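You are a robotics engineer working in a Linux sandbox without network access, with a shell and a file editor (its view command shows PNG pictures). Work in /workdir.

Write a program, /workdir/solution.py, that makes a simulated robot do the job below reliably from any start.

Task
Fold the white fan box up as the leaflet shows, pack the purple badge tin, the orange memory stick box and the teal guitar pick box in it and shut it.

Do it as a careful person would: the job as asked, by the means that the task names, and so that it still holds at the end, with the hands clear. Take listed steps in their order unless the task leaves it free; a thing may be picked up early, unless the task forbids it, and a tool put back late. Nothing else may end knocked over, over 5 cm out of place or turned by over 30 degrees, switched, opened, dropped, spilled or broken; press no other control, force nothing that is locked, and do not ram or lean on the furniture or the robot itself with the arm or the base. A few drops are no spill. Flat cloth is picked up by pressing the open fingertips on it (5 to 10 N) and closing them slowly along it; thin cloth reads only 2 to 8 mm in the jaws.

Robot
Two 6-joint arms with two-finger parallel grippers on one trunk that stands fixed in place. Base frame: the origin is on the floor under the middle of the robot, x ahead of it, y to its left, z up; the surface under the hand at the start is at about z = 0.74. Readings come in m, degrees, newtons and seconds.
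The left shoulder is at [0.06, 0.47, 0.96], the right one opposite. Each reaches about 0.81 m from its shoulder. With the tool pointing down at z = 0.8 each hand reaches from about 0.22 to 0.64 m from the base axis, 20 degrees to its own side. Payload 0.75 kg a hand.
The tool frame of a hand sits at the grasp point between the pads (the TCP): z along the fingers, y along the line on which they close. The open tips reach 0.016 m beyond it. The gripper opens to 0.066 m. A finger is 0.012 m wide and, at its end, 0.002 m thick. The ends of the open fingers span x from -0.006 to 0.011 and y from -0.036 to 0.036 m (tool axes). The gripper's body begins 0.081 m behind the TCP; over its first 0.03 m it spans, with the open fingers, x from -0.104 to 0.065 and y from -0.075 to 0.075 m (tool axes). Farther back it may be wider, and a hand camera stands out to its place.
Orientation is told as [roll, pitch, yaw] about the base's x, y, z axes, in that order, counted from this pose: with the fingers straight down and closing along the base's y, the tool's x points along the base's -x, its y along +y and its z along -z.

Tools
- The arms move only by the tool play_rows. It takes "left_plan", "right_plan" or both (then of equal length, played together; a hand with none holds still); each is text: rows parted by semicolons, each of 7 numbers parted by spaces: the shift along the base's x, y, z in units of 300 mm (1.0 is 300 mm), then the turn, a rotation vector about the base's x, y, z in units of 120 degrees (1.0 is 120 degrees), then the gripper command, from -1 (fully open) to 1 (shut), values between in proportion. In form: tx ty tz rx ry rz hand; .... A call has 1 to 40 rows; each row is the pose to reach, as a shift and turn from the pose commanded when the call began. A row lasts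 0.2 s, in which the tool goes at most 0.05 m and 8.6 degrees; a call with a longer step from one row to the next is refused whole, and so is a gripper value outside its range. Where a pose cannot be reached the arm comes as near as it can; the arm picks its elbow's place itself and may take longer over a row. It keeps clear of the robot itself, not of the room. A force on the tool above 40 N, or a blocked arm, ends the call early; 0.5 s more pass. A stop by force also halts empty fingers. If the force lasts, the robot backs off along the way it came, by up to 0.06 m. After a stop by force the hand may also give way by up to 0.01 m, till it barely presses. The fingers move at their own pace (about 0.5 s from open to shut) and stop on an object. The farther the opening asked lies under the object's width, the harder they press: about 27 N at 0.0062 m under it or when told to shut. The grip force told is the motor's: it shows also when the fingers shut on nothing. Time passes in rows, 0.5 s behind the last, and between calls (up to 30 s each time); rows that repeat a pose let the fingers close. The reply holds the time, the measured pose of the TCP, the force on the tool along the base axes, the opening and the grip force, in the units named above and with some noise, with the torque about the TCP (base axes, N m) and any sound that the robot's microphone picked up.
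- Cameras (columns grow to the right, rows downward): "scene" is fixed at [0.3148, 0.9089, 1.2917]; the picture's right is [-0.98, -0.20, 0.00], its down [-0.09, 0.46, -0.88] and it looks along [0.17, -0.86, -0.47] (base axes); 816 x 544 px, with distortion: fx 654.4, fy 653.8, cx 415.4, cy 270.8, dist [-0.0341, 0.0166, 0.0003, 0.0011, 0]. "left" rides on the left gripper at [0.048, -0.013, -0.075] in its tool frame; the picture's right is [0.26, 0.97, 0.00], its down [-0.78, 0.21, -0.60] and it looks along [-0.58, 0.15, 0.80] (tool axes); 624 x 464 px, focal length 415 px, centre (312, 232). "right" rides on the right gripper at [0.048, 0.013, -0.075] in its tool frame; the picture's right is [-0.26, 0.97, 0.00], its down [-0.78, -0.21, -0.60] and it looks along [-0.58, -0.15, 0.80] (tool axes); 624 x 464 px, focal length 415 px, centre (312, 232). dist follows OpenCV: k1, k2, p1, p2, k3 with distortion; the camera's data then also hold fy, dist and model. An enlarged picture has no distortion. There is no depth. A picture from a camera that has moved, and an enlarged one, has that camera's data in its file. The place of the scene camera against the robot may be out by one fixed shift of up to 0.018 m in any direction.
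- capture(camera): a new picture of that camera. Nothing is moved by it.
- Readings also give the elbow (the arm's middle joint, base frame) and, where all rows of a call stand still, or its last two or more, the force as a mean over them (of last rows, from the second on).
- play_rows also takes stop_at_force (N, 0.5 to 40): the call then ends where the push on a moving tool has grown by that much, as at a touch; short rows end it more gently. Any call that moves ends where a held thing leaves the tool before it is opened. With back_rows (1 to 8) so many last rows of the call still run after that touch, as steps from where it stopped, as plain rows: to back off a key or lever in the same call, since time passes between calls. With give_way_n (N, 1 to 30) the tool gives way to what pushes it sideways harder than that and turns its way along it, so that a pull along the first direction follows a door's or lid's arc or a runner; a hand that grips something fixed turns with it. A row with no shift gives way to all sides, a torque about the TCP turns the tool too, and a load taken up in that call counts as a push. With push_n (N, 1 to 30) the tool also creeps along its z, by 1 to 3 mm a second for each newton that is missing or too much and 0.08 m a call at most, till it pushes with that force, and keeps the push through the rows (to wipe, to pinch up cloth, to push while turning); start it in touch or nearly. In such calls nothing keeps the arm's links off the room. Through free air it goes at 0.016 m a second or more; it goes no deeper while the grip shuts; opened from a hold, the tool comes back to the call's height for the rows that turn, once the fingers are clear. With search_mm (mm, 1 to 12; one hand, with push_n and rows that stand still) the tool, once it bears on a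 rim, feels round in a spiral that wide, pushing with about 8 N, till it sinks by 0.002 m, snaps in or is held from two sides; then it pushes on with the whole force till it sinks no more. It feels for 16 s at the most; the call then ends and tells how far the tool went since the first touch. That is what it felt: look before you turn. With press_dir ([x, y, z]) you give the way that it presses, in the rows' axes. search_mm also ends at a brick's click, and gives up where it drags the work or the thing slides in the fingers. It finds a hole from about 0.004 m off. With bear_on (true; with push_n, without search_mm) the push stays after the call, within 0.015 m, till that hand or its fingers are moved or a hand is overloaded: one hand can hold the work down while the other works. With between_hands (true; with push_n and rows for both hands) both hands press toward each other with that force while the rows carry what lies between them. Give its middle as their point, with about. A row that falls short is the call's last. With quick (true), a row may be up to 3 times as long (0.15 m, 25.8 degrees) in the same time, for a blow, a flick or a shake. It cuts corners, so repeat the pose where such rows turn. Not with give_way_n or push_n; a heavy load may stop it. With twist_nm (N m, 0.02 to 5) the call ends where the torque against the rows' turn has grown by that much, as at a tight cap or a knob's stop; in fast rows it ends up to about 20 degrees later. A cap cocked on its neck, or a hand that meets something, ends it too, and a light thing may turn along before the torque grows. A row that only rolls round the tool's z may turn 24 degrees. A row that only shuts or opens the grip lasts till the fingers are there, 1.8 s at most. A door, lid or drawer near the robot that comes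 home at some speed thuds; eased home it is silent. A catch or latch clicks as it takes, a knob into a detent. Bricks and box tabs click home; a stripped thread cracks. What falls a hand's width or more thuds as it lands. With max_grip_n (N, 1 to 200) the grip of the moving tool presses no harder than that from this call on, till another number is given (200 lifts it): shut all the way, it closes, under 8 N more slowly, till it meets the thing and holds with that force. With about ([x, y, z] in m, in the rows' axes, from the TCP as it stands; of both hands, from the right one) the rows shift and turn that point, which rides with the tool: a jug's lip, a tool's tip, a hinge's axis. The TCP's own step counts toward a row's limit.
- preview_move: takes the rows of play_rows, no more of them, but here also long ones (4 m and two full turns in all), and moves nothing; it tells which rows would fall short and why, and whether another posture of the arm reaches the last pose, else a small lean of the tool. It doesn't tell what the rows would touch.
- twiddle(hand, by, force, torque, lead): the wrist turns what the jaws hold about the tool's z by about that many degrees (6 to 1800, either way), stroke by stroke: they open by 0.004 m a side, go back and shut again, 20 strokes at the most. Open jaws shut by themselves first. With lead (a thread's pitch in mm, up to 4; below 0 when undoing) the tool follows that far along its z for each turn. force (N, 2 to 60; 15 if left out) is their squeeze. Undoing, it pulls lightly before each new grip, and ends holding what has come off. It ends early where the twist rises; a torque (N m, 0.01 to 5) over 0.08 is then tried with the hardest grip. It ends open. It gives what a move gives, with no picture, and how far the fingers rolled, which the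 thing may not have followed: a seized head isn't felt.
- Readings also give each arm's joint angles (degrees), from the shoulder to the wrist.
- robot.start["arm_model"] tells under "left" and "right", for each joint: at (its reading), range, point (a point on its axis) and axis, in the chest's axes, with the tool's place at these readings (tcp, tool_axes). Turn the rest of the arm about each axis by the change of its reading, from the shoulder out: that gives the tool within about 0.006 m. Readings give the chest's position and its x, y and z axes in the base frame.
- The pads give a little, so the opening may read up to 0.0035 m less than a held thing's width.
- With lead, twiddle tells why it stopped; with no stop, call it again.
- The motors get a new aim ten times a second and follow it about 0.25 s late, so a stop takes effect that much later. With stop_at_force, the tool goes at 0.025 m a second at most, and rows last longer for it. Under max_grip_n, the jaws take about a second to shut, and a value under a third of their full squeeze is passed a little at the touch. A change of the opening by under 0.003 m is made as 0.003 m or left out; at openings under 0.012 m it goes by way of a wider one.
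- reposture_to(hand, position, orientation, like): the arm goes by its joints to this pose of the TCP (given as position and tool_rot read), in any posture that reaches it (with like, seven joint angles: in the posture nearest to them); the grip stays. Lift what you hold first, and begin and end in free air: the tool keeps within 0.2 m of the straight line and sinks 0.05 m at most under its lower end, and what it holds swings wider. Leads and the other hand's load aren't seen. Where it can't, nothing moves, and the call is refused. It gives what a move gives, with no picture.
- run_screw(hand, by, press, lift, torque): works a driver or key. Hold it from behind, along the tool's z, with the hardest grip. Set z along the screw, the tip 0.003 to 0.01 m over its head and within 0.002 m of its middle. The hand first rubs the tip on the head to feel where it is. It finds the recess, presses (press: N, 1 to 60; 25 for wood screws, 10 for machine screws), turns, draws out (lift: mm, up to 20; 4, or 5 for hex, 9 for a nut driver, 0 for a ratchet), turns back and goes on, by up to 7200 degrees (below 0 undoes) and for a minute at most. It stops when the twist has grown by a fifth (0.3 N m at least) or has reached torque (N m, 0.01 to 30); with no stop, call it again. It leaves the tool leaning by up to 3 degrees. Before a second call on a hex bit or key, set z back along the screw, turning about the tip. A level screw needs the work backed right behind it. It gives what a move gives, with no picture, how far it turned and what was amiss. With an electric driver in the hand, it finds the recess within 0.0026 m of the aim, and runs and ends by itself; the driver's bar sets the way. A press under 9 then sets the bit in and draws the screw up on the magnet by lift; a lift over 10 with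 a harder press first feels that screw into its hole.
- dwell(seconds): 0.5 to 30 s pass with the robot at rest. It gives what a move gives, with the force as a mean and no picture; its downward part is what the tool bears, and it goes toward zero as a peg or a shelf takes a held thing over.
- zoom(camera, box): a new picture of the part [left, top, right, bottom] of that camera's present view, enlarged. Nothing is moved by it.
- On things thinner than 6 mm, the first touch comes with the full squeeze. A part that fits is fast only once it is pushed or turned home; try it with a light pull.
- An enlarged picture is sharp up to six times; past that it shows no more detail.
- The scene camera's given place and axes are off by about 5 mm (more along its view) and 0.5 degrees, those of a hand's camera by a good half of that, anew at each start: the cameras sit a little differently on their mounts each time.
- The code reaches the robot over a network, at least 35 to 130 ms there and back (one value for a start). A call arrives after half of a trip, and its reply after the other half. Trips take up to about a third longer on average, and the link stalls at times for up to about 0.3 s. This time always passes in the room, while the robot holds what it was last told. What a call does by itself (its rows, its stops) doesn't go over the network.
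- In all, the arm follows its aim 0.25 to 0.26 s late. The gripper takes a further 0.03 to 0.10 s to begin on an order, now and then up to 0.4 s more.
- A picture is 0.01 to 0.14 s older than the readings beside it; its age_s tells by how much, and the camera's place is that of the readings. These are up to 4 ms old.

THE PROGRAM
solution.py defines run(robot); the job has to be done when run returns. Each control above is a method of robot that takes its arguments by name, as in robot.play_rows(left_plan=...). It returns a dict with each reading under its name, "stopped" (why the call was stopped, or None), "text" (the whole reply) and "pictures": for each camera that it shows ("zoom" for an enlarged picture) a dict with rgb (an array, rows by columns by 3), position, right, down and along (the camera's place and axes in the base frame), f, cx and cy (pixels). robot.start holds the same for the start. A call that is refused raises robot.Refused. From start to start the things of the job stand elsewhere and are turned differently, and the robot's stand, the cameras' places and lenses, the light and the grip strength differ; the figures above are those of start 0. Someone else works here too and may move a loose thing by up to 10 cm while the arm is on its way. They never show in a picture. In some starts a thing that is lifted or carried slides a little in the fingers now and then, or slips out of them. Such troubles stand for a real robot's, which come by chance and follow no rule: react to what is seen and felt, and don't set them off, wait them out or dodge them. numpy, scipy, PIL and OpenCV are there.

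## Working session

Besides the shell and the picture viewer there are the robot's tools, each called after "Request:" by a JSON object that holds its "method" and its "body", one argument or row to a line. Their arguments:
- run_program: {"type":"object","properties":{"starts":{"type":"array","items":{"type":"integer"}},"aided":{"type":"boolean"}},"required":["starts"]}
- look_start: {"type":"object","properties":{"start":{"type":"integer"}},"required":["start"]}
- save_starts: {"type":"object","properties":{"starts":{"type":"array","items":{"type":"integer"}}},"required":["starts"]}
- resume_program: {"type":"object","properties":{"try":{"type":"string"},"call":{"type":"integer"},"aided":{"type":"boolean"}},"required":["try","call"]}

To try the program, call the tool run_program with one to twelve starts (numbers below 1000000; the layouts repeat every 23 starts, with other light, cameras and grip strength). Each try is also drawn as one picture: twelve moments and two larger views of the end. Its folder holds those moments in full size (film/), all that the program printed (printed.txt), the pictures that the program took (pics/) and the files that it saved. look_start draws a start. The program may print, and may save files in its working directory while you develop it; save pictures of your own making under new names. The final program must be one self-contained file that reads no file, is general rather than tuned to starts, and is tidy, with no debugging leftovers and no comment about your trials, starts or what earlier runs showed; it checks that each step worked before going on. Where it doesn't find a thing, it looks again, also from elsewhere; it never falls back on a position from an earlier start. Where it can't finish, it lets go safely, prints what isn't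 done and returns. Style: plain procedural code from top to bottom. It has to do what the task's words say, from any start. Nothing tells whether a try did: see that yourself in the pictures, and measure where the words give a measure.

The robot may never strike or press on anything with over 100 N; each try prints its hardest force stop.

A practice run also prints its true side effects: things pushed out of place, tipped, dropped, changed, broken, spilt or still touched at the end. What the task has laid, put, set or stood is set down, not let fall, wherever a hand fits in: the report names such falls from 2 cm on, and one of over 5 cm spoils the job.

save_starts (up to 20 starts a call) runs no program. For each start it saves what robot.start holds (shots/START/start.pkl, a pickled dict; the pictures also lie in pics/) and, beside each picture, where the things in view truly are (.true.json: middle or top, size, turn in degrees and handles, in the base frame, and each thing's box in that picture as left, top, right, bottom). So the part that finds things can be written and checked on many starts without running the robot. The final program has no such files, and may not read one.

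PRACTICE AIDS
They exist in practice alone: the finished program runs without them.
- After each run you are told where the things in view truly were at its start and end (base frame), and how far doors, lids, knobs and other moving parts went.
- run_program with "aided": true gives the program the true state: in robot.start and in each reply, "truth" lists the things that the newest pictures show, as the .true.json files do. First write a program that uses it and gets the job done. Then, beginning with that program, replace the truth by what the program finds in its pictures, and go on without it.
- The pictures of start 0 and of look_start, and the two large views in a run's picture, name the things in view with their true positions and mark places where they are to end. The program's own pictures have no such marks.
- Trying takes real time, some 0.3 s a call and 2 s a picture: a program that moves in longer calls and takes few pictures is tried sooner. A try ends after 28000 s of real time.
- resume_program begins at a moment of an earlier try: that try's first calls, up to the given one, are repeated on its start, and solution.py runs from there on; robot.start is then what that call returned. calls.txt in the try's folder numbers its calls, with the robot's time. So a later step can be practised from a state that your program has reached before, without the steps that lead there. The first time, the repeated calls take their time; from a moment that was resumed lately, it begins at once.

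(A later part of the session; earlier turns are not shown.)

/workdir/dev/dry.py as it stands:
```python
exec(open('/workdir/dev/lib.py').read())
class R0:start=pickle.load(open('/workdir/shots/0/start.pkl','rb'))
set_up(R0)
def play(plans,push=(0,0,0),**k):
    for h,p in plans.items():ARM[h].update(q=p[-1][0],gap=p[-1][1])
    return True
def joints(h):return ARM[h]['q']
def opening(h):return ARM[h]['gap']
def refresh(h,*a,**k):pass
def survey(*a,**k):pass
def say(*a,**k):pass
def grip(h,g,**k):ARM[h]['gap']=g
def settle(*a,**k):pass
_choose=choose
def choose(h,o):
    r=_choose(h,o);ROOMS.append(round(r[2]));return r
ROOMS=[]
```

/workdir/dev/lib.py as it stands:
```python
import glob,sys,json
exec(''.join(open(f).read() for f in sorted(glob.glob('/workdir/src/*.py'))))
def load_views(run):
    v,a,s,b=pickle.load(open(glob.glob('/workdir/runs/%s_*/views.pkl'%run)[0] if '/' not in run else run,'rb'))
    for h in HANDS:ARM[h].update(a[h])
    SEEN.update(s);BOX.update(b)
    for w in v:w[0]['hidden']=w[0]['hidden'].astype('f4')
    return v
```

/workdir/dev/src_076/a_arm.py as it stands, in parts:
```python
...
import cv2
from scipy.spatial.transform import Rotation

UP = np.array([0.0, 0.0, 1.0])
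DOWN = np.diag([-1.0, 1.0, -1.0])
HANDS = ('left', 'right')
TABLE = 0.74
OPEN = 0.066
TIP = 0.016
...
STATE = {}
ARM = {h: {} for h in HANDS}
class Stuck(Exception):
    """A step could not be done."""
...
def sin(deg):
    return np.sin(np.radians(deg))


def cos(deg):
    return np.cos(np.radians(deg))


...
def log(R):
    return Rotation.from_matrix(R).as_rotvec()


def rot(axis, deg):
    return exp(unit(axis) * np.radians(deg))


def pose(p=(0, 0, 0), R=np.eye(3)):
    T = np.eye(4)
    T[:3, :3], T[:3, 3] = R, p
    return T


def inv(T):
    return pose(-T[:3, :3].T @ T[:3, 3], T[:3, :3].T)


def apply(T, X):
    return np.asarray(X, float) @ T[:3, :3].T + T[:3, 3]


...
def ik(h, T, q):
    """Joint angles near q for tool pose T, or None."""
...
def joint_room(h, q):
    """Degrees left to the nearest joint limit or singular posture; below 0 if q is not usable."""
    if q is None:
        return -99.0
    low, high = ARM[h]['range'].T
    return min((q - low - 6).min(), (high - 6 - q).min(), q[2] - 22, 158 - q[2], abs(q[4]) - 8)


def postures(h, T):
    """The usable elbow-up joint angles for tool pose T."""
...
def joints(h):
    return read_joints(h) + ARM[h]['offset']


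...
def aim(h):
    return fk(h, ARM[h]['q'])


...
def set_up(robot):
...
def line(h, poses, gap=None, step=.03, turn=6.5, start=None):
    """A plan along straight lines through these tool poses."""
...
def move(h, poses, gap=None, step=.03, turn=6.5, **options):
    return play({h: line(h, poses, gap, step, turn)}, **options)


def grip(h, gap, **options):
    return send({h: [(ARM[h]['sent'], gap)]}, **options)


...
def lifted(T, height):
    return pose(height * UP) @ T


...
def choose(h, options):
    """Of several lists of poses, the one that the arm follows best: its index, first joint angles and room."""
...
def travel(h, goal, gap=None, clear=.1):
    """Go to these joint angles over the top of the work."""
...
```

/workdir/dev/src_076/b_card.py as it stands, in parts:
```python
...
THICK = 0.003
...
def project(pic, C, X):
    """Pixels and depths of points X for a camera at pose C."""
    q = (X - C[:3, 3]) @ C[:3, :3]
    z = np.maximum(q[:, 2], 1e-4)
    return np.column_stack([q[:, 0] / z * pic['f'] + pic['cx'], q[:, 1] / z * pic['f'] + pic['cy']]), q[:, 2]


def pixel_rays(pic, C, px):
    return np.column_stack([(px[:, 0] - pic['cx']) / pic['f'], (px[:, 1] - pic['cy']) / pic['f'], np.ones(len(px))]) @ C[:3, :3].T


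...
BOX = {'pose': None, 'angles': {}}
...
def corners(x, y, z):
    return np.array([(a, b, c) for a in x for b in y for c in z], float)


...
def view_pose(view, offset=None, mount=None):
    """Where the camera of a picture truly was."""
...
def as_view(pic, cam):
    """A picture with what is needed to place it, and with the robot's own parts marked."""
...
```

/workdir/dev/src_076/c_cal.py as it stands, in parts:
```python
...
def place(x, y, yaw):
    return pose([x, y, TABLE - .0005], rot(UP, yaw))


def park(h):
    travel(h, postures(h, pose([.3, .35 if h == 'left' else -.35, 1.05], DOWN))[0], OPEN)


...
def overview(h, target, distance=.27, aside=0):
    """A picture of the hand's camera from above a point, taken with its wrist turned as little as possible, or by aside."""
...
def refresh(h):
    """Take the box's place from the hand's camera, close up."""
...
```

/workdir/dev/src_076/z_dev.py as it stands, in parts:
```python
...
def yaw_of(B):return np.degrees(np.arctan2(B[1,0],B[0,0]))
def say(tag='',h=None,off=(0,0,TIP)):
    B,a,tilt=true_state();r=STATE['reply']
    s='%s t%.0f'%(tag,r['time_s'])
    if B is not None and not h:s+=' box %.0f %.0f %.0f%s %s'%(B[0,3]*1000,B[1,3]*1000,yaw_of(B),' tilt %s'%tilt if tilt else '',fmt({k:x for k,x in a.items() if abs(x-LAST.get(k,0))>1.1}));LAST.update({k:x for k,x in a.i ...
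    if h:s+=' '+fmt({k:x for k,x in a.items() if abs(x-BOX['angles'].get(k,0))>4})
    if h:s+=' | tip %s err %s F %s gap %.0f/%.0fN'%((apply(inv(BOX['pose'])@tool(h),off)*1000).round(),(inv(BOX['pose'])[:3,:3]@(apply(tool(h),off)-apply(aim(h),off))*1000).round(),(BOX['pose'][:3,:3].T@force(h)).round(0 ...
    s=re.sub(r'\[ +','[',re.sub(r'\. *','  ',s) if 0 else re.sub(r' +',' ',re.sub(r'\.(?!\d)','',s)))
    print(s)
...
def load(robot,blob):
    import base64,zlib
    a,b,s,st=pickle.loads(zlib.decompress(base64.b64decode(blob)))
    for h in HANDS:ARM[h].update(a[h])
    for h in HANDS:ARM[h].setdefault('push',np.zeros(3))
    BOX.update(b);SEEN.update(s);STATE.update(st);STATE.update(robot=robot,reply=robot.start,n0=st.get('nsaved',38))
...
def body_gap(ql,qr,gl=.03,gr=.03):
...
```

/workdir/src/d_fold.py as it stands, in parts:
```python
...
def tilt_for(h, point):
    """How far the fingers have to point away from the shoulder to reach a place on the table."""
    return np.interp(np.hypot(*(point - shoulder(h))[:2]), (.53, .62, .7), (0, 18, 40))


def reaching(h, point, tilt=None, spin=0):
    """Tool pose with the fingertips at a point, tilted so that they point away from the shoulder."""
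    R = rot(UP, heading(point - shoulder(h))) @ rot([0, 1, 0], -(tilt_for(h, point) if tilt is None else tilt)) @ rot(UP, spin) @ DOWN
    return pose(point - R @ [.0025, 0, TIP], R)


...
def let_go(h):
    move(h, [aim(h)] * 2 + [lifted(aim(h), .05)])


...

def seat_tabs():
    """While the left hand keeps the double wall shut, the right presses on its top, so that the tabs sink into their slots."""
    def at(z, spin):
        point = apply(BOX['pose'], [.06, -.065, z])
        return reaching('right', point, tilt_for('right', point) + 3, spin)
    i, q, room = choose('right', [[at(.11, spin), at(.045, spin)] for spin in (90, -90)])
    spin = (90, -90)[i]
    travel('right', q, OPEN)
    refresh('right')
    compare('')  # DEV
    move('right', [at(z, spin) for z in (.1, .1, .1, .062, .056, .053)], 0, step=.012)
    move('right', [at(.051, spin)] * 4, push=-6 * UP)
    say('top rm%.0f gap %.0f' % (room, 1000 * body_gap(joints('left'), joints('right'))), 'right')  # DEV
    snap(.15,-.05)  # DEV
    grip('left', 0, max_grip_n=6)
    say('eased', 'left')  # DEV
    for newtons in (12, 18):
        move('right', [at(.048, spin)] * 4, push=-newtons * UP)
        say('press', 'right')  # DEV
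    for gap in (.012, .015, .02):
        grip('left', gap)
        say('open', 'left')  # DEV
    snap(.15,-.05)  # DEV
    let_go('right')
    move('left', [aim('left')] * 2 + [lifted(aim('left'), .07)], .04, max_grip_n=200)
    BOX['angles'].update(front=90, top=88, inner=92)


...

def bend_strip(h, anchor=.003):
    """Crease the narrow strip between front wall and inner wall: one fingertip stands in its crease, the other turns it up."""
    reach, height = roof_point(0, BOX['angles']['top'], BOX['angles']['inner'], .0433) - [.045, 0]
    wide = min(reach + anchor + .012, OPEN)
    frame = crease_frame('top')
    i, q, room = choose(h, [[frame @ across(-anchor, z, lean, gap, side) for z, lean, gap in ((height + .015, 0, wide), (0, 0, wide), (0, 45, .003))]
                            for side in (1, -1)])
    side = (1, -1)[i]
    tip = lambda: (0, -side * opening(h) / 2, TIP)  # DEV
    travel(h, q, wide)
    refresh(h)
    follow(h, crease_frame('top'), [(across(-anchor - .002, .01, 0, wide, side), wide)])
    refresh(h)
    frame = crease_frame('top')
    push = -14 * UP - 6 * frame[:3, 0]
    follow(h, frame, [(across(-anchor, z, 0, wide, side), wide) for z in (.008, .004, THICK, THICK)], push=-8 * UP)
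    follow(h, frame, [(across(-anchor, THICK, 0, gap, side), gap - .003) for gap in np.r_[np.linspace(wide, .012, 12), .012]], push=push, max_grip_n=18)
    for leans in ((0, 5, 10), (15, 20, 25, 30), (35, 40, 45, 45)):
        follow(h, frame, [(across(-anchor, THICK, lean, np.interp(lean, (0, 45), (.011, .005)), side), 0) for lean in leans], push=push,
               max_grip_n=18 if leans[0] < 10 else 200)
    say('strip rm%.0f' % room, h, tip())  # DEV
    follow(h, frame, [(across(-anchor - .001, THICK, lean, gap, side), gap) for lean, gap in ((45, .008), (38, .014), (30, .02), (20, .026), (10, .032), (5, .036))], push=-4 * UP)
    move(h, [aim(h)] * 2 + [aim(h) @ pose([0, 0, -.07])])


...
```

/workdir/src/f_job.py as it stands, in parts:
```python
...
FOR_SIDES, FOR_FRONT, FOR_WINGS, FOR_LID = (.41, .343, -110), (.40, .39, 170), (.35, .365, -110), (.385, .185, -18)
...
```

```bash
cd /workdir; python3 - <<'E'
s=open('src/d_fold.py').read()
a=s.index('def seat_tabs');b=s.index('def bend_strip')
s=s[:a]+'''def seat_tabs():
    """The right hand presses on top of the double wall while the left eases and tightens its clamp, till the tabs
    have clicked into their slots."""
    def at(z, spin):
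        point = apply(BOX['pose'], [.06, -.064, z])
        return reaching('right', point, tilt_for('right', point) + 3, spin)
    i, q, room = choose('right', [[at(.11, spin), at(.045, spin)] for spin in (90, -90)])
    spin = (90, -90)[i]
    travel('right', q, OPEN)
    refresh('right')
    move('right', [at(z, spin) for z in (.1, .1, .1, .062, .056, .053)], 0, step=.012)
    move('right', [at(.051, spin)] * 4, push=-6 * UP)
    move('right', [at(.0485, spin)] * 4, push=-17 * UP)
    say('top rm%.0f gap %.0f' % (room, 1000 * body_gap(joints('left'), joints('right'))), 'right')  # DEV
    clicked = []
    while len(clicked) < 10 and not any(clicked[:-3]):
        for gap in (.009, .012):
            grip('left', gap)
            clicked.append('click' in STATE['reply']['text'])
    say('seated %s' % np.int8(clicked), 'right')  # DEV
    grip('left', 0)
    let_go('right')
    BOX['angles'].update(front=90, top=88, inner=92)


'''+s[b:]
open('src/d_fold.py','w').write(s)
E
cat > dev/t.py <<'E'
import pickle,cv2,numpy as np,json,glob
ims=[]
for s in range(20):
    st=pickle.load(open('/workdir/shots/%d/start.pkl'%s,'rb'))
    im=st['pictures']['right']['rgb'][...,::-1]
    ims.append(cv2.resize(im,(312,232),interpolation=cv2.INTER_AREA))
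cv2.imwrite('/workdir/dev/v.png',np.vstack([np.hstack(ims[i:i+5]) for i in range(0,20,5)]))
S={}
for f in glob.glob('/workdir/shots/*/pics/*.true.json'):
    d=json.load(open(f));d=d if isinstance(d,list) else d.get('things',d)
    for t in d:
        if not t['name'].startswith('white'):S.setdefault(t['name'],set()).add(str(t.get('size')))
print(S)
print([t for t in d if not t['name'].startswith('white')])
E
python3 dev/t.py
```

```text
{'purple badge tin': {'[0.05, 0.05, 0.018]'}, 'orange memory stick box': {'[0.07, 0.032, 0.017]'}, 'teal guitar pick box': {'[0.052, 0.038, 0.017]'}, 'brown goods board': {'[0.15, 0.24, 0.009]'}, 'yellow kids t-shirt': {'None'}}
[{'name': 'purple badge tin', 'centre': [0.374, -0.086, 0.758], 'size': [0.05, 0.05, 0.018], 'yaw': -118.0, 'tilt': 0, 'foot_top_z': [0.749, 0.767], 'box': [0, 0, 33, 8]}, {'name': 'orange memory stick box', 'centre': [0.422, -0.151, 0.757], 'size': [0.07, 0.032, 0.017], 'yaw': -137.0, 'tilt': 0, 'foot_top_z': [0.749, 0.766]}, {'name': 'teal guitar pick box', 'centre': [0.491, -0.189, 0.757], 'size': [0.052, 0.038, 0.017], 'yaw': -121.0, 'tilt': 0, 'foot_top_z': [0.749, 0.766]}, {'name': 'brown goods board', 'centre': [0.428, -0.143, 0.744], 'size': [0.15, 0.24, 0.009], 'yaw': -130.0, 'tilt': 0, 'foot_top_z': [0.74, 0.749], 'box': [0, 0, 123, 134]}]
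```

View /workdir/dev/v.png

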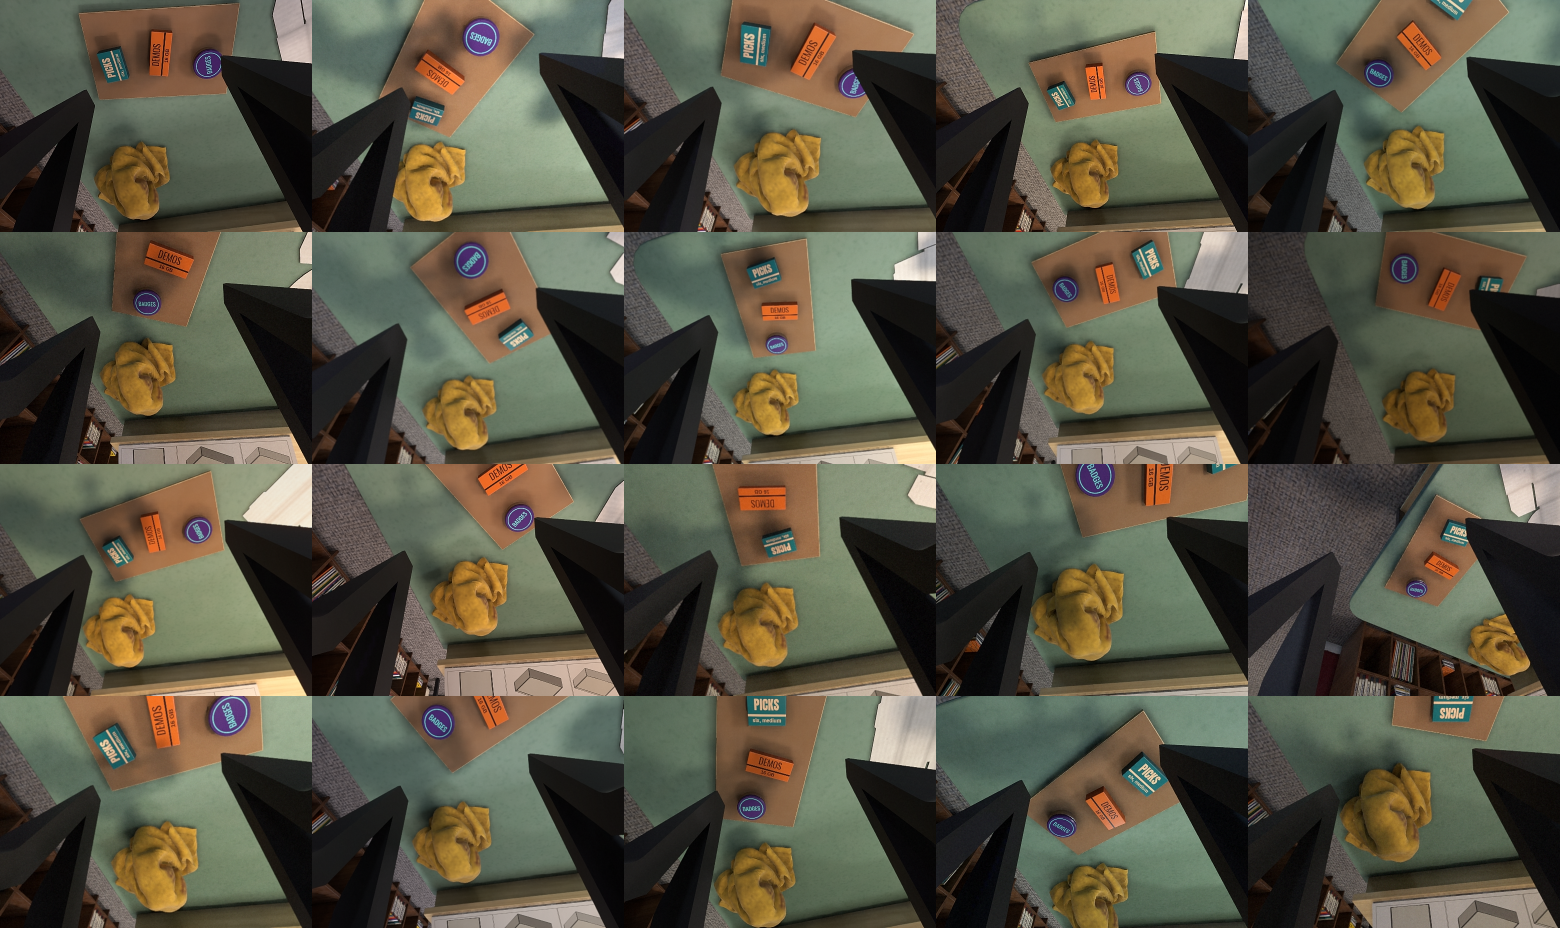

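```bash
cd /workdir; cat > dev/t.py <<'E'
exec(open('/workdir/dev/lib.py').read())
H=np.zeros((20,300,300))
ims=[]
for s in range(20):
    st=pickle.load(open('/workdir/shots/%d/start.pkl'%s,'rb'))
    pic=st['pictures']['right'];rgb=cv2.GaussianBlur(pic['rgb'].astype('f4'),(0,0),1)
    L=np.log(rgb+12);a=(L[...,0]-L[...,1]).ravel();b=(L[...,2]-L[...,1]).ravel()
    im=np.full((300,300,3),255,'u1')
    for k in range(-4,5):
        cv2.line(im,(150+k*50,0),(150+k*50,300),(200,200,200));cv2.line(im,(0,150+k*50),(300,150+k*50),(200,200,200))
    ok=rgb.max(2).ravel()>35
    im[np.clip(150-b[ok]*100,0,299).astype(int),np.clip(150+a[ok]*100,0,299).astype(int)]=pic['rgb'].reshape(-1,3)[ok][:,::-1]
    ims.append(im)
cv2.imwrite('/workdir/dev/v.png',np.vstack([np.hstack(ims[i:i+5]) for i in range(0,20,5)]))
E
python3 dev/t.py
```

```text
(no output)
```

View /workdir/dev/v.png

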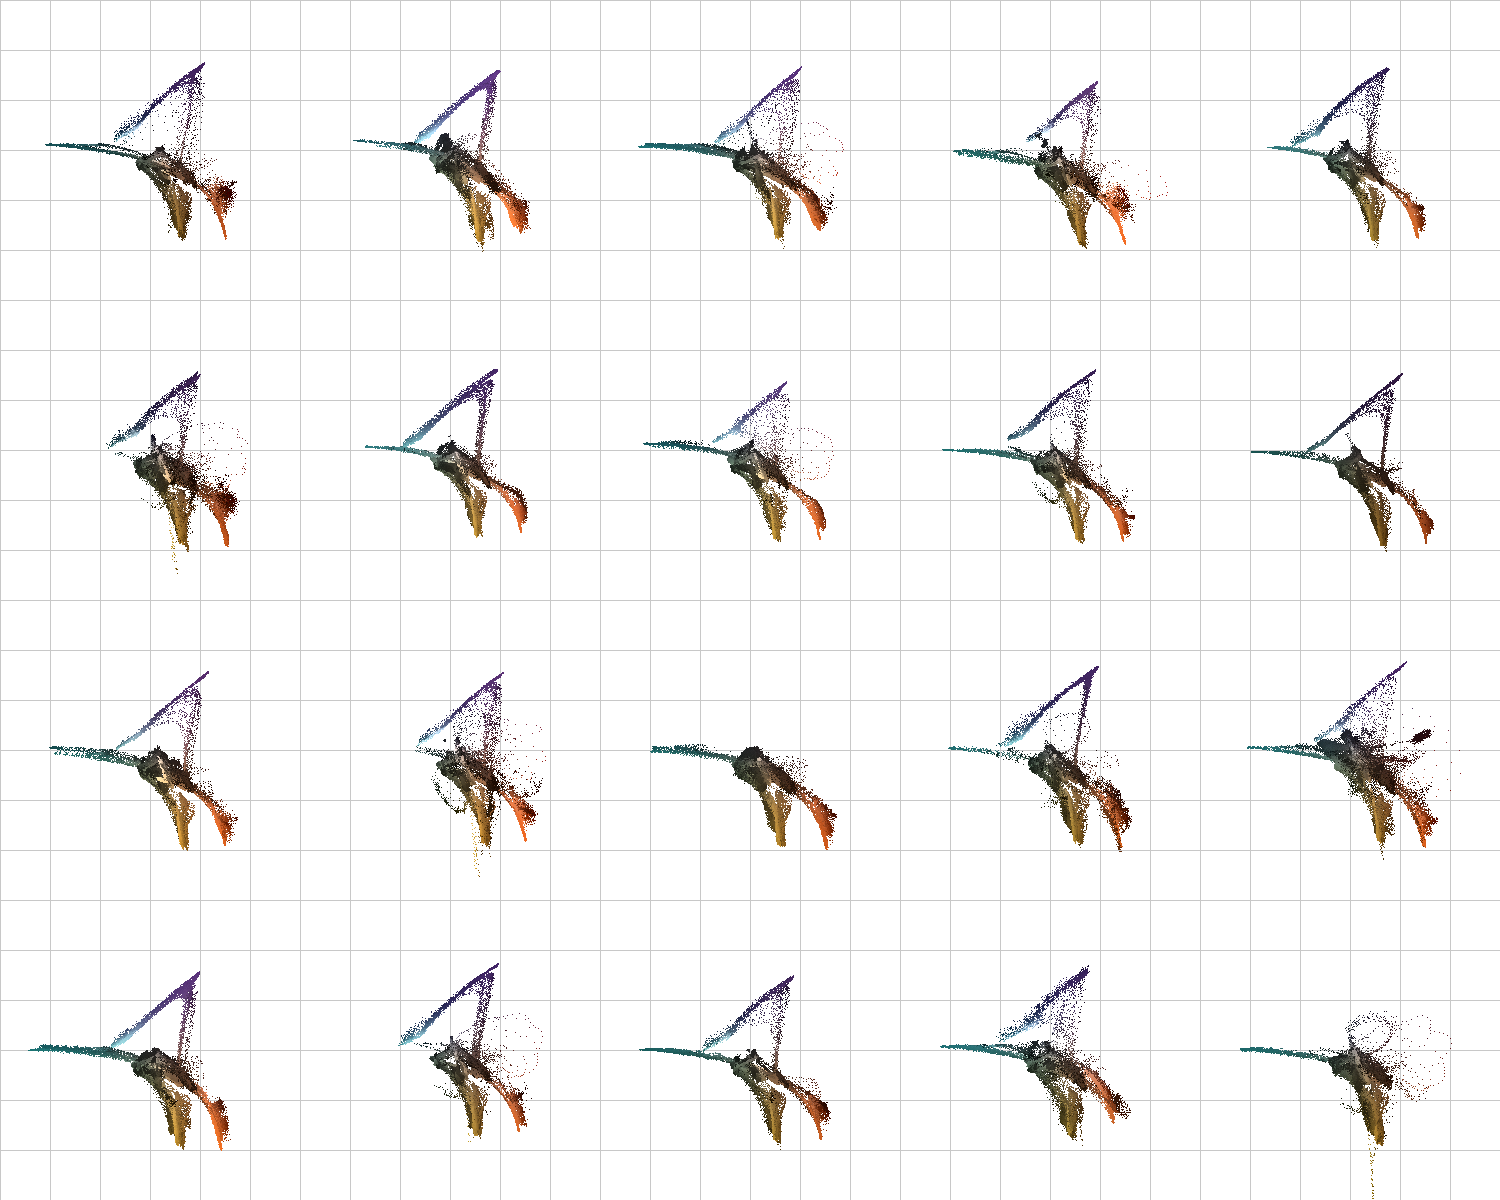

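```bash
cd /workdir; cat > src/e_goods.py <<'E'
# ---------------------------------------------------------------- the goods
# A good's frame: origin in the middle of its underside, x along its length.

GOODS = {'badge tin': (.05, .05, .018), 'memory stick box': (.07, .032, .017), 'pick box': (.052, .038, .017)}
BOARD = .009


def solid(name):
    """Corner points of a good."""
    length, width, height = GOODS[name]
    if length == width:
        return np.array([(width / 2 * cos(a), width / 2 * sin(a), z) for a in range(0, 360, 10) for z in (0, height)])
    return corners((-length / 2, length / 2), (-width / 2, width / 2), (0, height))


def colours(view):
    """Masks of what has the colour of each good, of the board and of the table."""
    r, g, b = np.log(cv2.GaussianBlur(view['rgb'].astype(np.float32), (0, 0), 1) + 12).transpose(2, 0, 1)
    red, blue = r - g, b - g
    return {'badge tin': (blue > .27) & (blue > red + .05), 'memory stick box': (red > .55) & (blue < -.2) & (r > 4.3),
            'pick box': (red < -.42) & (np.abs(blue) < .17), 'board': (red > .2) & (blue < -.12),
            'table': (red > -.42) & (red + blue < -.12) & (red < .05) & (blue > -.45)}


def on_plane(view, px, z):
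    C = view_pose(view)
    rays = pixel_rays(view, C, np.asarray(px, float))
    return C[:3, 3] + rays * ((z - C[2, 3]) / np.minimum(rays[:, 2], -.05))[:, None]


def fit_outline(view, name, px, z):
    """Pose of a good, resting at height z, whose outline matches the hull of these pixels; and the misfit in mm."""
    C = view_pose(view)
    ways = np.array([(cos(a), sin(a)) for a in range(0, 360, 10)])
    extreme = px[(px @ ways.T).argmax(0)]
    blocked = cv2.dilate(np.pad(view['hidden'][1:-1, 1:-1], 1, constant_values=1), np.ones((7, 7), np.uint8))
    whole = blocked[extreme[:, 1], extreme[:, 0]] == 0
    middle = on_plane(view, [extreme.mean(0)], z + .012)[0]
    per_mm = view['f'] / project(view, C, middle[None])[1][0] / 1000

    def at(x):
        return pose([middle[0] + x[0] / 1000, middle[1] + x[1] / 1000, z], rot(UP, x[2]))

    def misfit(x):
        beyond = ((extreme * ways).sum(1) - (project(view, C, apply(at(x), solid(name)))[0] @ ways.T).max(0)) / per_mm
        return np.r_[np.where(whole, beyond, np.maximum(beyond, 0)), x[:2] * .01]
    best = min((least_squares(misfit, [0, 0, yaw], loss='soft_l1', max_nfev=25) for yaw in (1, 46, 91, 136)), key=lambda r: r.cost)
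    return at(best.x), np.sqrt((best.fun ** 2).sum() / whole.sum()) if whole.mean() > .4 else np.inf


def locate(view, name):
    """The pose of a good in this picture, or None."""
    masks = colours(view)
    mask = cv2.morphologyEx((masks[name] & (view['hidden'] == 0)).astype(np.uint8), cv2.MORPH_OPEN, np.ones((2, 2), np.uint8))
    reach = int(.007 * view['f'] / (view_pose(view)[2, 3] - TABLE - .02))
    _, labels, stats, _ = cv2.connectedComponentsWithStats(cv2.dilate(mask, np.ones((reach, reach), np.uint8)))
    for label in 1 + np.argsort(-stats[1:, cv2.CC_STAT_AREA])[:4]:
        px = np.argwhere((labels == label) & (mask > 0))[:, ::-1]
        x, y, _ = on_plane(view, [px.mean(0)], TABLE + .02)[0]
        if len(px) < 150 or not (.2 < x < .8 and abs(y) < .7):
            continue
        hull = cv2.fillConvexPoly(np.zeros_like(mask), cv2.convexHull(px.astype(np.int32)), 1)
        around = (cv2.dilate(hull, np.ones((3 * reach, 3 * reach), np.uint8)) > hull) & (view['hidden'] == 0)
        on_board = masks['board'][around].sum() > .5 * around.sum()
        T, misfit = fit_outline(view, name, px, TABLE + (THICK if on_card([x, y, TABLE]) else BOARD * on_board))
        MISFIT.append(misfit)  # DEV
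        if misfit < 4:
            return T
    return None


def on_card(point):
    u, v, _ = apply(inv(BOX['pose']), point)
    return abs(u) < .085 and -.06 < v < .27
MISFIT = []  # DEV
E
sed -i 's/^from scipy.spatial.transform import Rotation/from scipy.optimize import least_squares\nfrom scipy.spatial.transform import Rotation/' src/a_arm.py
cat > dev/t.py <<'E'
exec(open('/workdir/dev/lib.py').read())
import time
ims=[]
BOX['pose']=place(.35,.6,-110)
for s in range(20):
    class R0:start=pickle.load(open('/workdir/shots/%d/start.pkl'%s,'rb'))
    set_up(R0)
    tr=json.load(open(glob.glob('/workdir/shots/%d/pics/*scene.true.json'%s)[0]));tr=tr if isinstance(tr,list) else tr['things']
    line_='%2d'%s
    for cam in ('right','left'):
        v=as_view(R0.start['pictures'][cam],cam);im=v['rgb'][...,::-1].copy()
        for n in GOODS:
            MISFIT.clear();t0=time.time();T=locate(v,n);t=[t for t in tr if t['name'].endswith(n)]
            if T is not None:
                cv2.polylines(im,[cv2.convexHull(project(v,view_pose(v),apply(T,solid(n)))[0].astype('i4'))],1,(255,255,255))
                if t:t=t[0];line_+=' |%s %s %s z%.0f y%.0f m%.1f'%(cam[0],n[0],((T[:2,3]-t['centre'][:2])*1000).round(),(T[2,3]-TABLE)*1000,(yaw_of(T)-t['yaw']+90)%180-90 if n[0]!='b' else 0,MISFIT[-1])
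            elif MISFIT:line_+=' |%s %s no %s'%(cam[0],n[0],np.round(MISFIT,1))
        if cam=='right':ims.append(im[:300,:520])
    print(line_)
cv2.imwrite('/workdir/dev/v.png',cv2.resize(np.vstack([np.hstack(ims[i:i+4]) for i in range(0,20,4)]),None,fx=.75,fy=.75,interpolation=cv2.INTER_AREA))
E
python3 dev/t.py
```

```text
 0 |r b [16. -0.] z9 y0 m2.9 |r m [12. -5.] z9 y1 m1.2 |r p [16. -7.] z9 y-1 m2.6 |l m no [inf]
 1 |r b [ -3. -15.] z9 y0 m2.4 |r m [-15. -22.] z9 y-7 m2.4 |r p no [15.1 12.1] |l b no [inf]
 2 |r b no [inf] |r m [-5. 16.] z9 y-2 m1.6 |r p [-7. 16.] z9 y-3 m2.8
 3 |r b no [4.4] |r m [-1. 13.] z9 y-1 m1.7 |r p no [4.3] |l b no [inf]
 4 |r b [13.  7.] z0 y0 m2.0 |r m [10. 11.] z9 y-1 m2.0 |r p no [ inf 24.1] |l p no [inf]
 5 |r b no [5.4] |r m [-23.  26.] z9 y1 m1.8
 6 |r b [-4. -3.] z9 y0 m1.7 |r m [-5. -1.] z9 y2 m1.9 |r p no [ 5.4 25.7]
 7 |r b no [6.3] |r m [-9.  4.] z9 y-0 m2.5 |r p [-8.  3.] z9 y2 m2.9
 8 |r b [-5.  8.] z9 y0 m3.4 |r m [-2.  8.] z9 y-3 m2.5 |r p [ 4. 10.] z9 y-4 m3.8
 9 |r b [23. 16.] z9 y0 m2.3 |r m [26. 16.] z9 y-2 m0.9 |r p [37. 21.] z9 y5 m2.2
10 |r b no [4.8] |r m [  5. -14.] z9 y-3 m1.4 |r p [  4. -19.] z9 y-8 m3.7
11 |r b no [4.2] |r m [-20.  14.] z9 y-1 m1.2
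12 |r m [ 8. -5.] z9 y2 m1.7 |r p [11. -2.] z9 y8 m4.0
13 |r b [-4.  6.] z9 y0 m0.5 |r m [1. 6.] z9 y-3 m0.8 |r p no [inf]
14 |r b no [6.5] |r m [-18. -17.] z9 y-3 m3.1 |r p [-10. -11.] z9 y-4 m2.6
15 |r b [ 1. 20.] z9 y0 m2.3 |r m [ 1. 20.] z9 y2 m0.7 |r p no [4.2]
16 |r b [-8. -2.] z9 y0 m2.4 |r m [-12.  -2.] z9 y-2 m0.8
17 |r b [ 34. -20.] z9 y0 m3.2 |r m [ 25. -17.] z9 y2 m1.9 |r p [ 20. -16.] z9 y-0 m1.0
18 |r b no [4.6] |r m no [8.1] |r p [-6. 13.] z9 y3 m3.0
19 |r p [-15.  10.] z9 y-1 m0.7
```

View /workdir/dev/v.png

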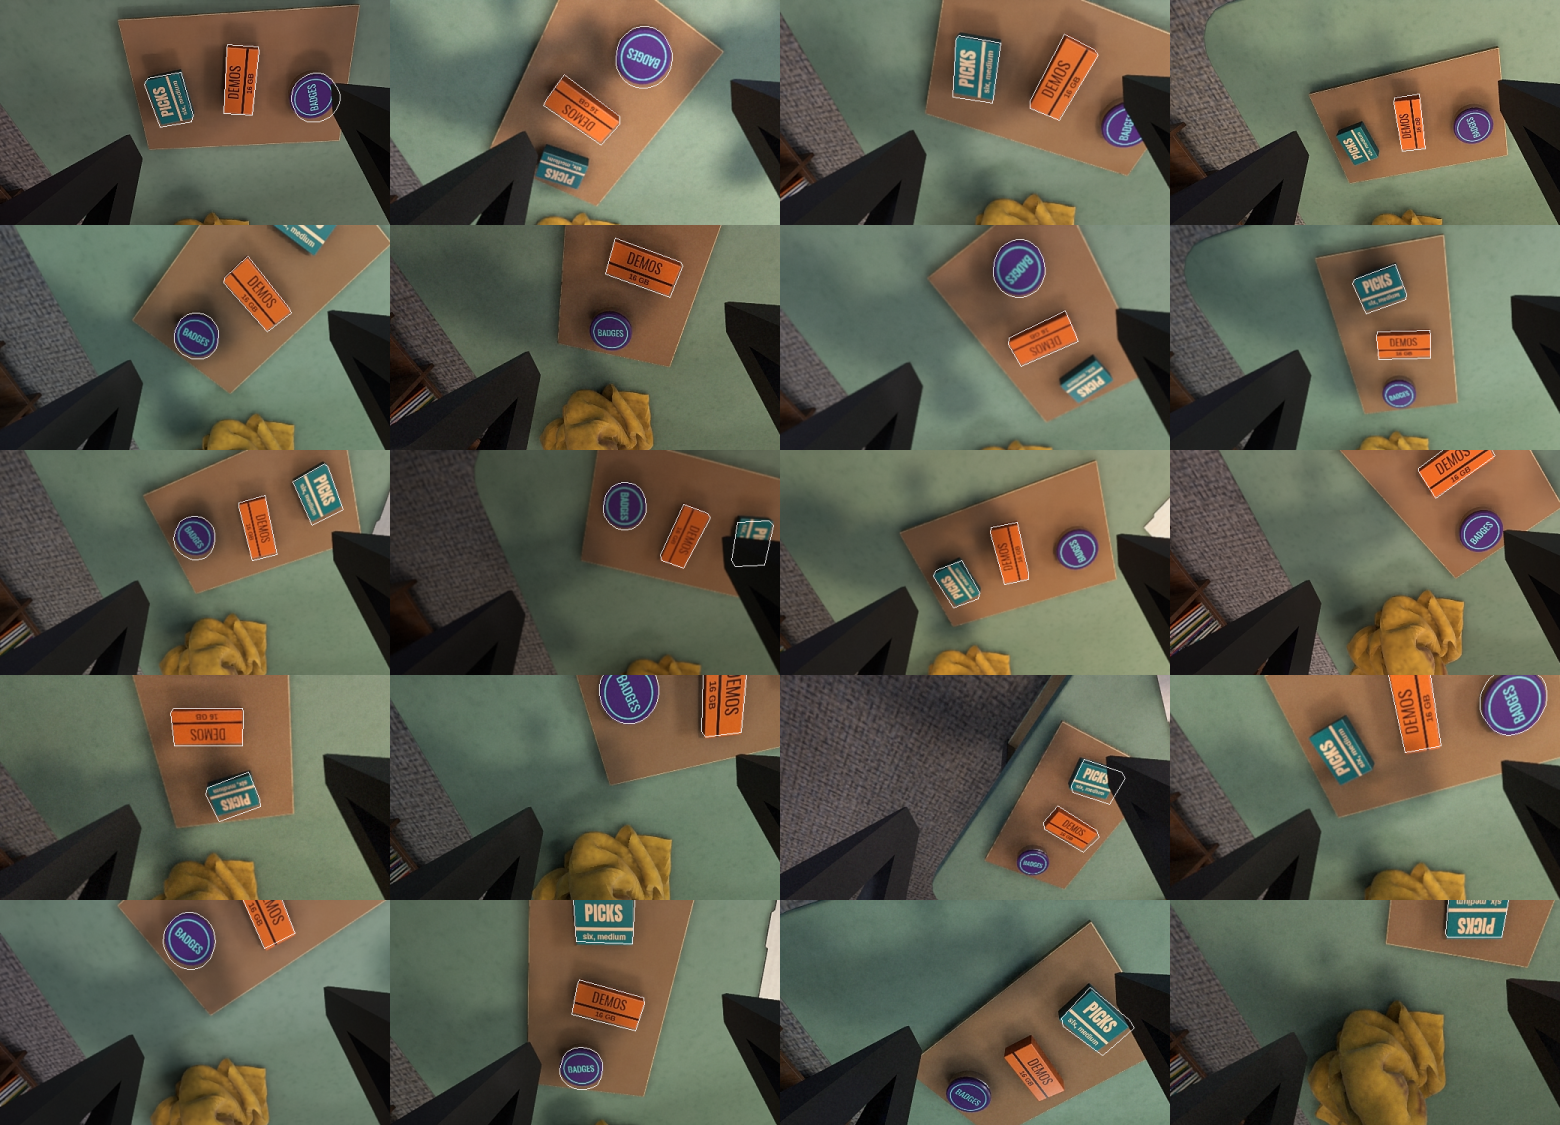

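```bash
cd /workdir; python3 - <<'E'
s=open('src/e_goods.py').read()
s=s.replace("""        beyond = ((extreme * ways).sum(1) - (project(view, C, apply(at(x), solid(name)))[0] @ ways.T).max(0)) / per_mm
        return np.r_[np.where(whole, beyond, np.maximum(beyond, 0)), x[:2] * .01]
""","""        model = project(view, C, apply(at(x), solid(name)))[0] @ ways.T
        seen, top, sides = (extreme * ways).sum(1) + .5, model[1::2].max(0), model.max(0)
        return np.r_[(np.maximum(seen - sides, 0) + whole * np.minimum(seen - top, 0)) / per_mm, x[:2] * .02]
""")
s=s.replace('''whose outline matches the hull of these pixels; and the misfit in mm."""''','''whose outline matches the hull of these pixels; and the misfit in mm.
    Its sides may be too dark to show their colour."""''')
s=s.replace("int(.007 * view","int(.012 * view").replace("np.ones((3 * reach, 3 * reach)","np.ones((2 * reach, 2 * reach)")
s=s.replace("'board': (red > .2) & (blue < -.12)","'board': (red > .1) & (blue < -.05)")
s=s.replace("(red < -.42) & (np.abs(blue) < .17)","(red < -.38) & (np.abs(blue) < .17)")
open('src/e_goods.py','w').write(s)
E
python3 dev/t.py
```

```text
 0 |r b [10. -3.] z9 y0 m0.2 |r m [10. -4.] z9 y1 m0.2 |r p [12. -4.] z9 y-2 m0.6 |l m no [inf]
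 1 |r b [ -6. -15.] z9 y0 m0.9 |r m [-18. -20.] z9 y-7 m1.0 |r p [-26. -30.] z9 y-10 m1.4 |l b no [inf]
 2 |r b no [inf] |r m [-7. 16.] z9 y-2 m0.5 |r p [-10.  18.] z9 y-3 m1.2
 3 |r b [ 0. 14.] z9 y0 m1.2 |r m [-3. 14.] z9 y-1 m0.4 |r p [-7. 16.] z9 y-3 m1.2 |l b no [inf]
 4 |r b [ 6. 11.] z9 y0 m0.3 |r m [ 7. 11.] z9 y-1 m0.8 |r p no [ inf 20.2] |l p no [inf]
 5 |r b [-28.  29.] z9 y0 m2.5 |r m [-24.  26.] z9 y1 m1.0
 6 |r b [-6. -3.] z9 y0 m0.5 |r m [-8. -0.] z9 y2 m0.5 |r p [-11.   1.] z9 y2 m2.0
 7 |r b [-14.   6.] z9 y0 m1.9 |r m [-12.   5.] z9 y0 m0.7 |r p [-10.   4.] z9 y0 m1.3
 8 |r b [-9. 11.] z9 y0 m1.0 |r m [-5.  9.] z9 y-3 m0.9 |r p [1. 9.] z9 y-2 m1.7
 9 |r b [20. 17.] z9 y0 m0.7 |r m [26. 16.] z9 y-1 m0.5 |r p [30. 17.] z9 y-2 m0.1
10 |r b [  7. -14.] z9 y0 m1.9 |r m [  3. -14.] z9 y-3 m0.3 |r p [ -1. -16.] z9 y-4 m0.9
11 |r b [-20.  11.] z9 y0 m1.6 |r m [-20.  13.] z9 y-3 m0.6
12 |r m [ 6. -4.] z9 y3 m0.7 |r p [ 6. -0.] z9 y3 m1.5
13 |r b [-3.  6.] z9 y0 m0.3 |r m [1. 6.] z9 y-4 m0.2 |r p no [inf]
14 |r b [-30. -17.] z9 y0 m1.8 |r m [-24. -18.] z9 y-5 m0.9 |r p [-16. -13.] z9 y-1 m0.5
15 |r b [ 1. 20.] z9 y0 m0.5 |r m [ 1. 20.] z9 y2 m0.6 |r p [ 5. 25.] z9 y0 m2.1
16 |r b [-10.   0.] z9 y0 m0.9 |r m [-12.  -2.] z9 y-2 m0.7 |r p no [23.]
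17 |r b [ 28. -17.] z9 y0 m0.5 |r m [ 23. -15.] z9 y1 m0.5 |r p [ 21. -16.] z9 y0 m0.7
18 |r b [-20.  14.] z9 y0 m1.1 |r m no [4.9] |r p [-12.  11.] z9 y1 m0.5
19 |r p [-14.  10.] z9 y-1 m0.3
```

```bash
cd /workdir; cat >> src/e_goods.py <<'E'


def find_good(name, last=None):
    """Look for a good where it was last seen, then over the rest of the table."""
    spots = [(.42, -.13), (.4, .1), (.42, -.28), (.37, .33), (.55, -.1), (.55, .15), (.33, -.1)]
    for aside in (0, 70):
        for spot in ([] if last is None else [last[:2, 3]]) + spots:
            h = 'left' if spot[1] > .05 else 'right'
            make_way(h)
            T = locate(overview(h, np.r_[spot, TABLE + .01], .25 if isinstance(spot, np.ndarray) else .34, aside), name)
            if T is not None:
                good_error(name, T)  # DEV
                return T
    raise Stuck('the %s was not found' % name)


def make_way(h):
    """Park the other hand, if it is near the middle."""
    other = HANDS[h == 'left']
    if abs(aim(other)[1, 3]) < .33 or aim(other)[2, 3] < .95:
        park(other)


def grasp(turn, tilt, sway=0):
    """Tool pose in a good's frame; at turn 0 the fingers close across its width."""
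    R = rot(UP, turn) @ rot([1, 0, 0], sway) @ rot([0, 1, 0], tilt) @ DOWN
    return pose([0, 0, .0055 + .004 * abs(sin(tilt)) + .01 * abs(sin(sway))] - R @ [.0025, 0, TIP], R)


def easiest(h, options):
    """Of a dict of tool poses, the room and key of the one that the arm takes most easily."""
    rated = [(min(joint_room(h, q), 20) - np.abs(q - ARM[h]['q']).max() / 60, key)
             for key, T in options.items() for q in postures(h, T) if q[4] > 0 and joint_room(h, ik(h, lifted(T, .07), q)) > 0]
    return max(rated, default=(-99, None), key=lambda r: r[0])


def plan_packing(name, T):
    """The grasp with which the left hand takes a good and the tool pose in which it sets it in the box, or None."""
    u, v, closing, turns = SLOTS[name]
    room, turn = easiest('left', {turn: T @ grasp(turn, 0) for turn in turns})
    if room < 3:
        return None
    goals = {spin: BOX['pose'] @ pose([u, v, THICK]) @ grasp(spin, 0) for spin in (closing, closing + 180)}
    return grasp(turn, 0), goals[easiest('left', goals)[1]]


def plan_relay(name, T, spot):
    """The grasp with which the right hand takes a good and the tool pose in which it sets it down within the left's reach."""
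    length, width, _ = GOODS[name]
    turns = range(0, 360, 30 if length == width else 90 if length < .055 else 180)
    for sway in (0, 8, 15):
        rated = []
        for tilt in (0, 15, -15, 25, -25, 33, -33, 42, -42):
            goals = {spin: pose(np.r_[spot, TABLE]) @ grasp(spin, tilt) for spin in range(0, 360, 20)}
            (there, spin), (here, turn) = easiest('right', goals), easiest('right', {
                (turn, s): T @ grasp(turn, tilt, s) for turn in turns for s in {sway, -sway}})
            if min(here, there) > 2:
                rated.append((min(here, there) - abs(tilt) / 3, grasp(turn[0], tilt, turn[1]), goals[spin]))
        if rated:
            return max(rated, key=lambda r: r[0])[1:]
    raise Stuck('the %s is out of reach' % name)
E
python3 - <<'E'
s=open('/workdir/src/e_goods.py').read()
s=s.replace("BOARD = .009\n","""BOARD = .009
# Each good's place u, v in the box, the heading of the fingers there (0: closing along v) and the turns of the grasps that suit it
SLOTS = {'badge tin': (-.046, .008, 0, range(0, 360, 30)), 'memory stick box': (.006, -.004, 90, (0, 180)), 'pick box': (.05, .002, 0, (90, 270))}
""")
open('/workdir/src/e_goods.py','w').write(s)
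E
cat > dev/t.py <<'E'
exec(open('/workdir/dev/dry.py').read())
import time
BOX['pose']=place(*FOR_WINGS)
for h in HANDS:park(h)
rng=np.random.default_rng(0)
for s in range(20):
    tr=json.load(open(glob.glob('/workdir/shots/%d/pics/*scene.true.json'%s)[0]));tr=tr if isinstance(tr,list) else tr['things']
    l='%2d'%s
    for n in GOODS:
        t=[t for t in tr if t['name'].endswith(n)]
        if not t:l+=' | ?';continue
        t=t[0];T=pose(t['centre'][:2]+[.749],rot(UP,t['yaw']));t0=time.time()
        l+=' | %s %s '%(n[0],T[:2,3])
        if plan_packing(n,T):l+='L';continue
        try:
            G,goal=plan_relay(n,T,(.35,.14));l+='R t%.0f s%.0f %.0fs'%(np.degrees(np.arccos(-goal[2,2])),np.degrees(np.arcsin(G[2,1])),time.time()-t0)
            l+=' then %s'%(plan_packing(n,goal@inv(G)) is not None)
        except Stuck:l+='XXX'
    print(l)
E
python3 dev/t.py
```

```text
 0 | b [ 0.43 -0.02] R t42 s0 0s then True | m [ 0.4  -0.09] R t42 s0 0s then True | p [ 0.4  -0.17] R t42 s0 0s then True
 1 | b [ 0.37 -0.09] R t42 s0 0s then True | m [ 0.42 -0.15] R t42 s8 0s then True | p [ 0.49 -0.19] R t42 s0 0s then True
 2 | b [ 0.49 -0.13] R t42 s0 0s then True | m [ 0.43 -0.18] R t42 s0 0s then True | p [ 0.41 -0.26] R t42 s0 0s then True
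 3 | b [ 0.44 -0.02] R t42 s0 0s then True | m [ 0.42 -0.1 ] R t42 s0 0s then True | p [ 0.44 -0.17] R t42 s0 0s then True
 4 | b [ 0.45 -0.28] R t42 s0 0s then True | m [ 0.42 -0.2 ] R t42 s0 0s then True | p [ 0.36 -0.15] R t42 s0 0s then True
 5 | b [ 0.44 -0.2 ] R t42 s0 0s then True | m [ 0.38 -0.15] R t42 s0 0s then True | p [ 0.31 -0.13] R t42 s0 0s then True
 6 | b [ 0.39 -0.21] R t42 s0 0s then True | m [ 0.47 -0.21] R t42 s0 0s then True | p [ 0.54 -0.17] R t33 s0 0s then True
 7 | b [ 0.54 -0.2 ] R t42 s0 0s then True | m [ 0.47 -0.18] R t42 s0 0s then True | p [ 0.39 -0.19] R t42 s0 0s then True
 8 | b [ 0.39 -0.25] R t42 s0 0s then True | m [ 0.4  -0.17] R t42 s0 0s then True | p [ 0.37 -0.1 ] R t42 s0 0s then True
 9 | b [ 0.34 -0.2 ] R t42 s0 0s then True | m [ 0.39 -0.14] R t42 s0 0s then True | p [ 0.41 -0.06] R t42 s0 0s then True
10 | b [0.4  0.03] L | m [ 0.39 -0.05] R t42 s0 0s then True | p [ 0.41 -0.12] R t42 s0 0s then True
11 | b [ 0.45 -0.06] R t42 s0 0s then True | m [ 0.37 -0.08] R t42 s0 0s then True | p [ 0.31 -0.13] R t42 s0 0s then True
12 | b [ 0.3  -0.05] L | m [ 0.37 -0.08] R t42 s0 0s then True | p [ 0.45 -0.08] R t42 s0 0s then True
13 | b [ 0.39 -0.15] R t42 s0 0s then True | m [ 0.41 -0.08] R t42 s0 0s then True | p [0.39 0.  ] L
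14 | b [ 0.59 -0.17] R t42 s0 0s then True | m [ 0.54 -0.1 ] R t33 s0 0s then True | p [ 0.47 -0.07] R t33 s0 0s then True
15 | b [ 0.42 -0.06] R t42 s0 0s then True | m [ 0.41 -0.14] R t42 s0 0s then True | p [ 0.42 -0.22] R t42 s0 0s then True
16 | b [ 0.37 -0.13] R t42 s0 0s then True | m [ 0.36 -0.05] R t42 s0 0s then True | p [0.32 0.02] L
17 | b [ 0.48 -0.28] R t42 s0 0s then True | m [ 0.42 -0.23] R t42 s0 0s then True | p [ 0.34 -0.21] R t42 s0 0s then True
18 | b [ 0.45 -0.17] R t42 s0 0s then True | m [ 0.43 -0.1 ] R t42 s0 0s then True | p [ 0.39 -0.03] R t42 s0 0s then True
19 | b [ 0.32 -0.17] R t42 s0 0s then True | m [ 0.38 -0.22] R t42 s0 0s then True | p [ 0.46 -0.24] R t42 s0 0s then True
```

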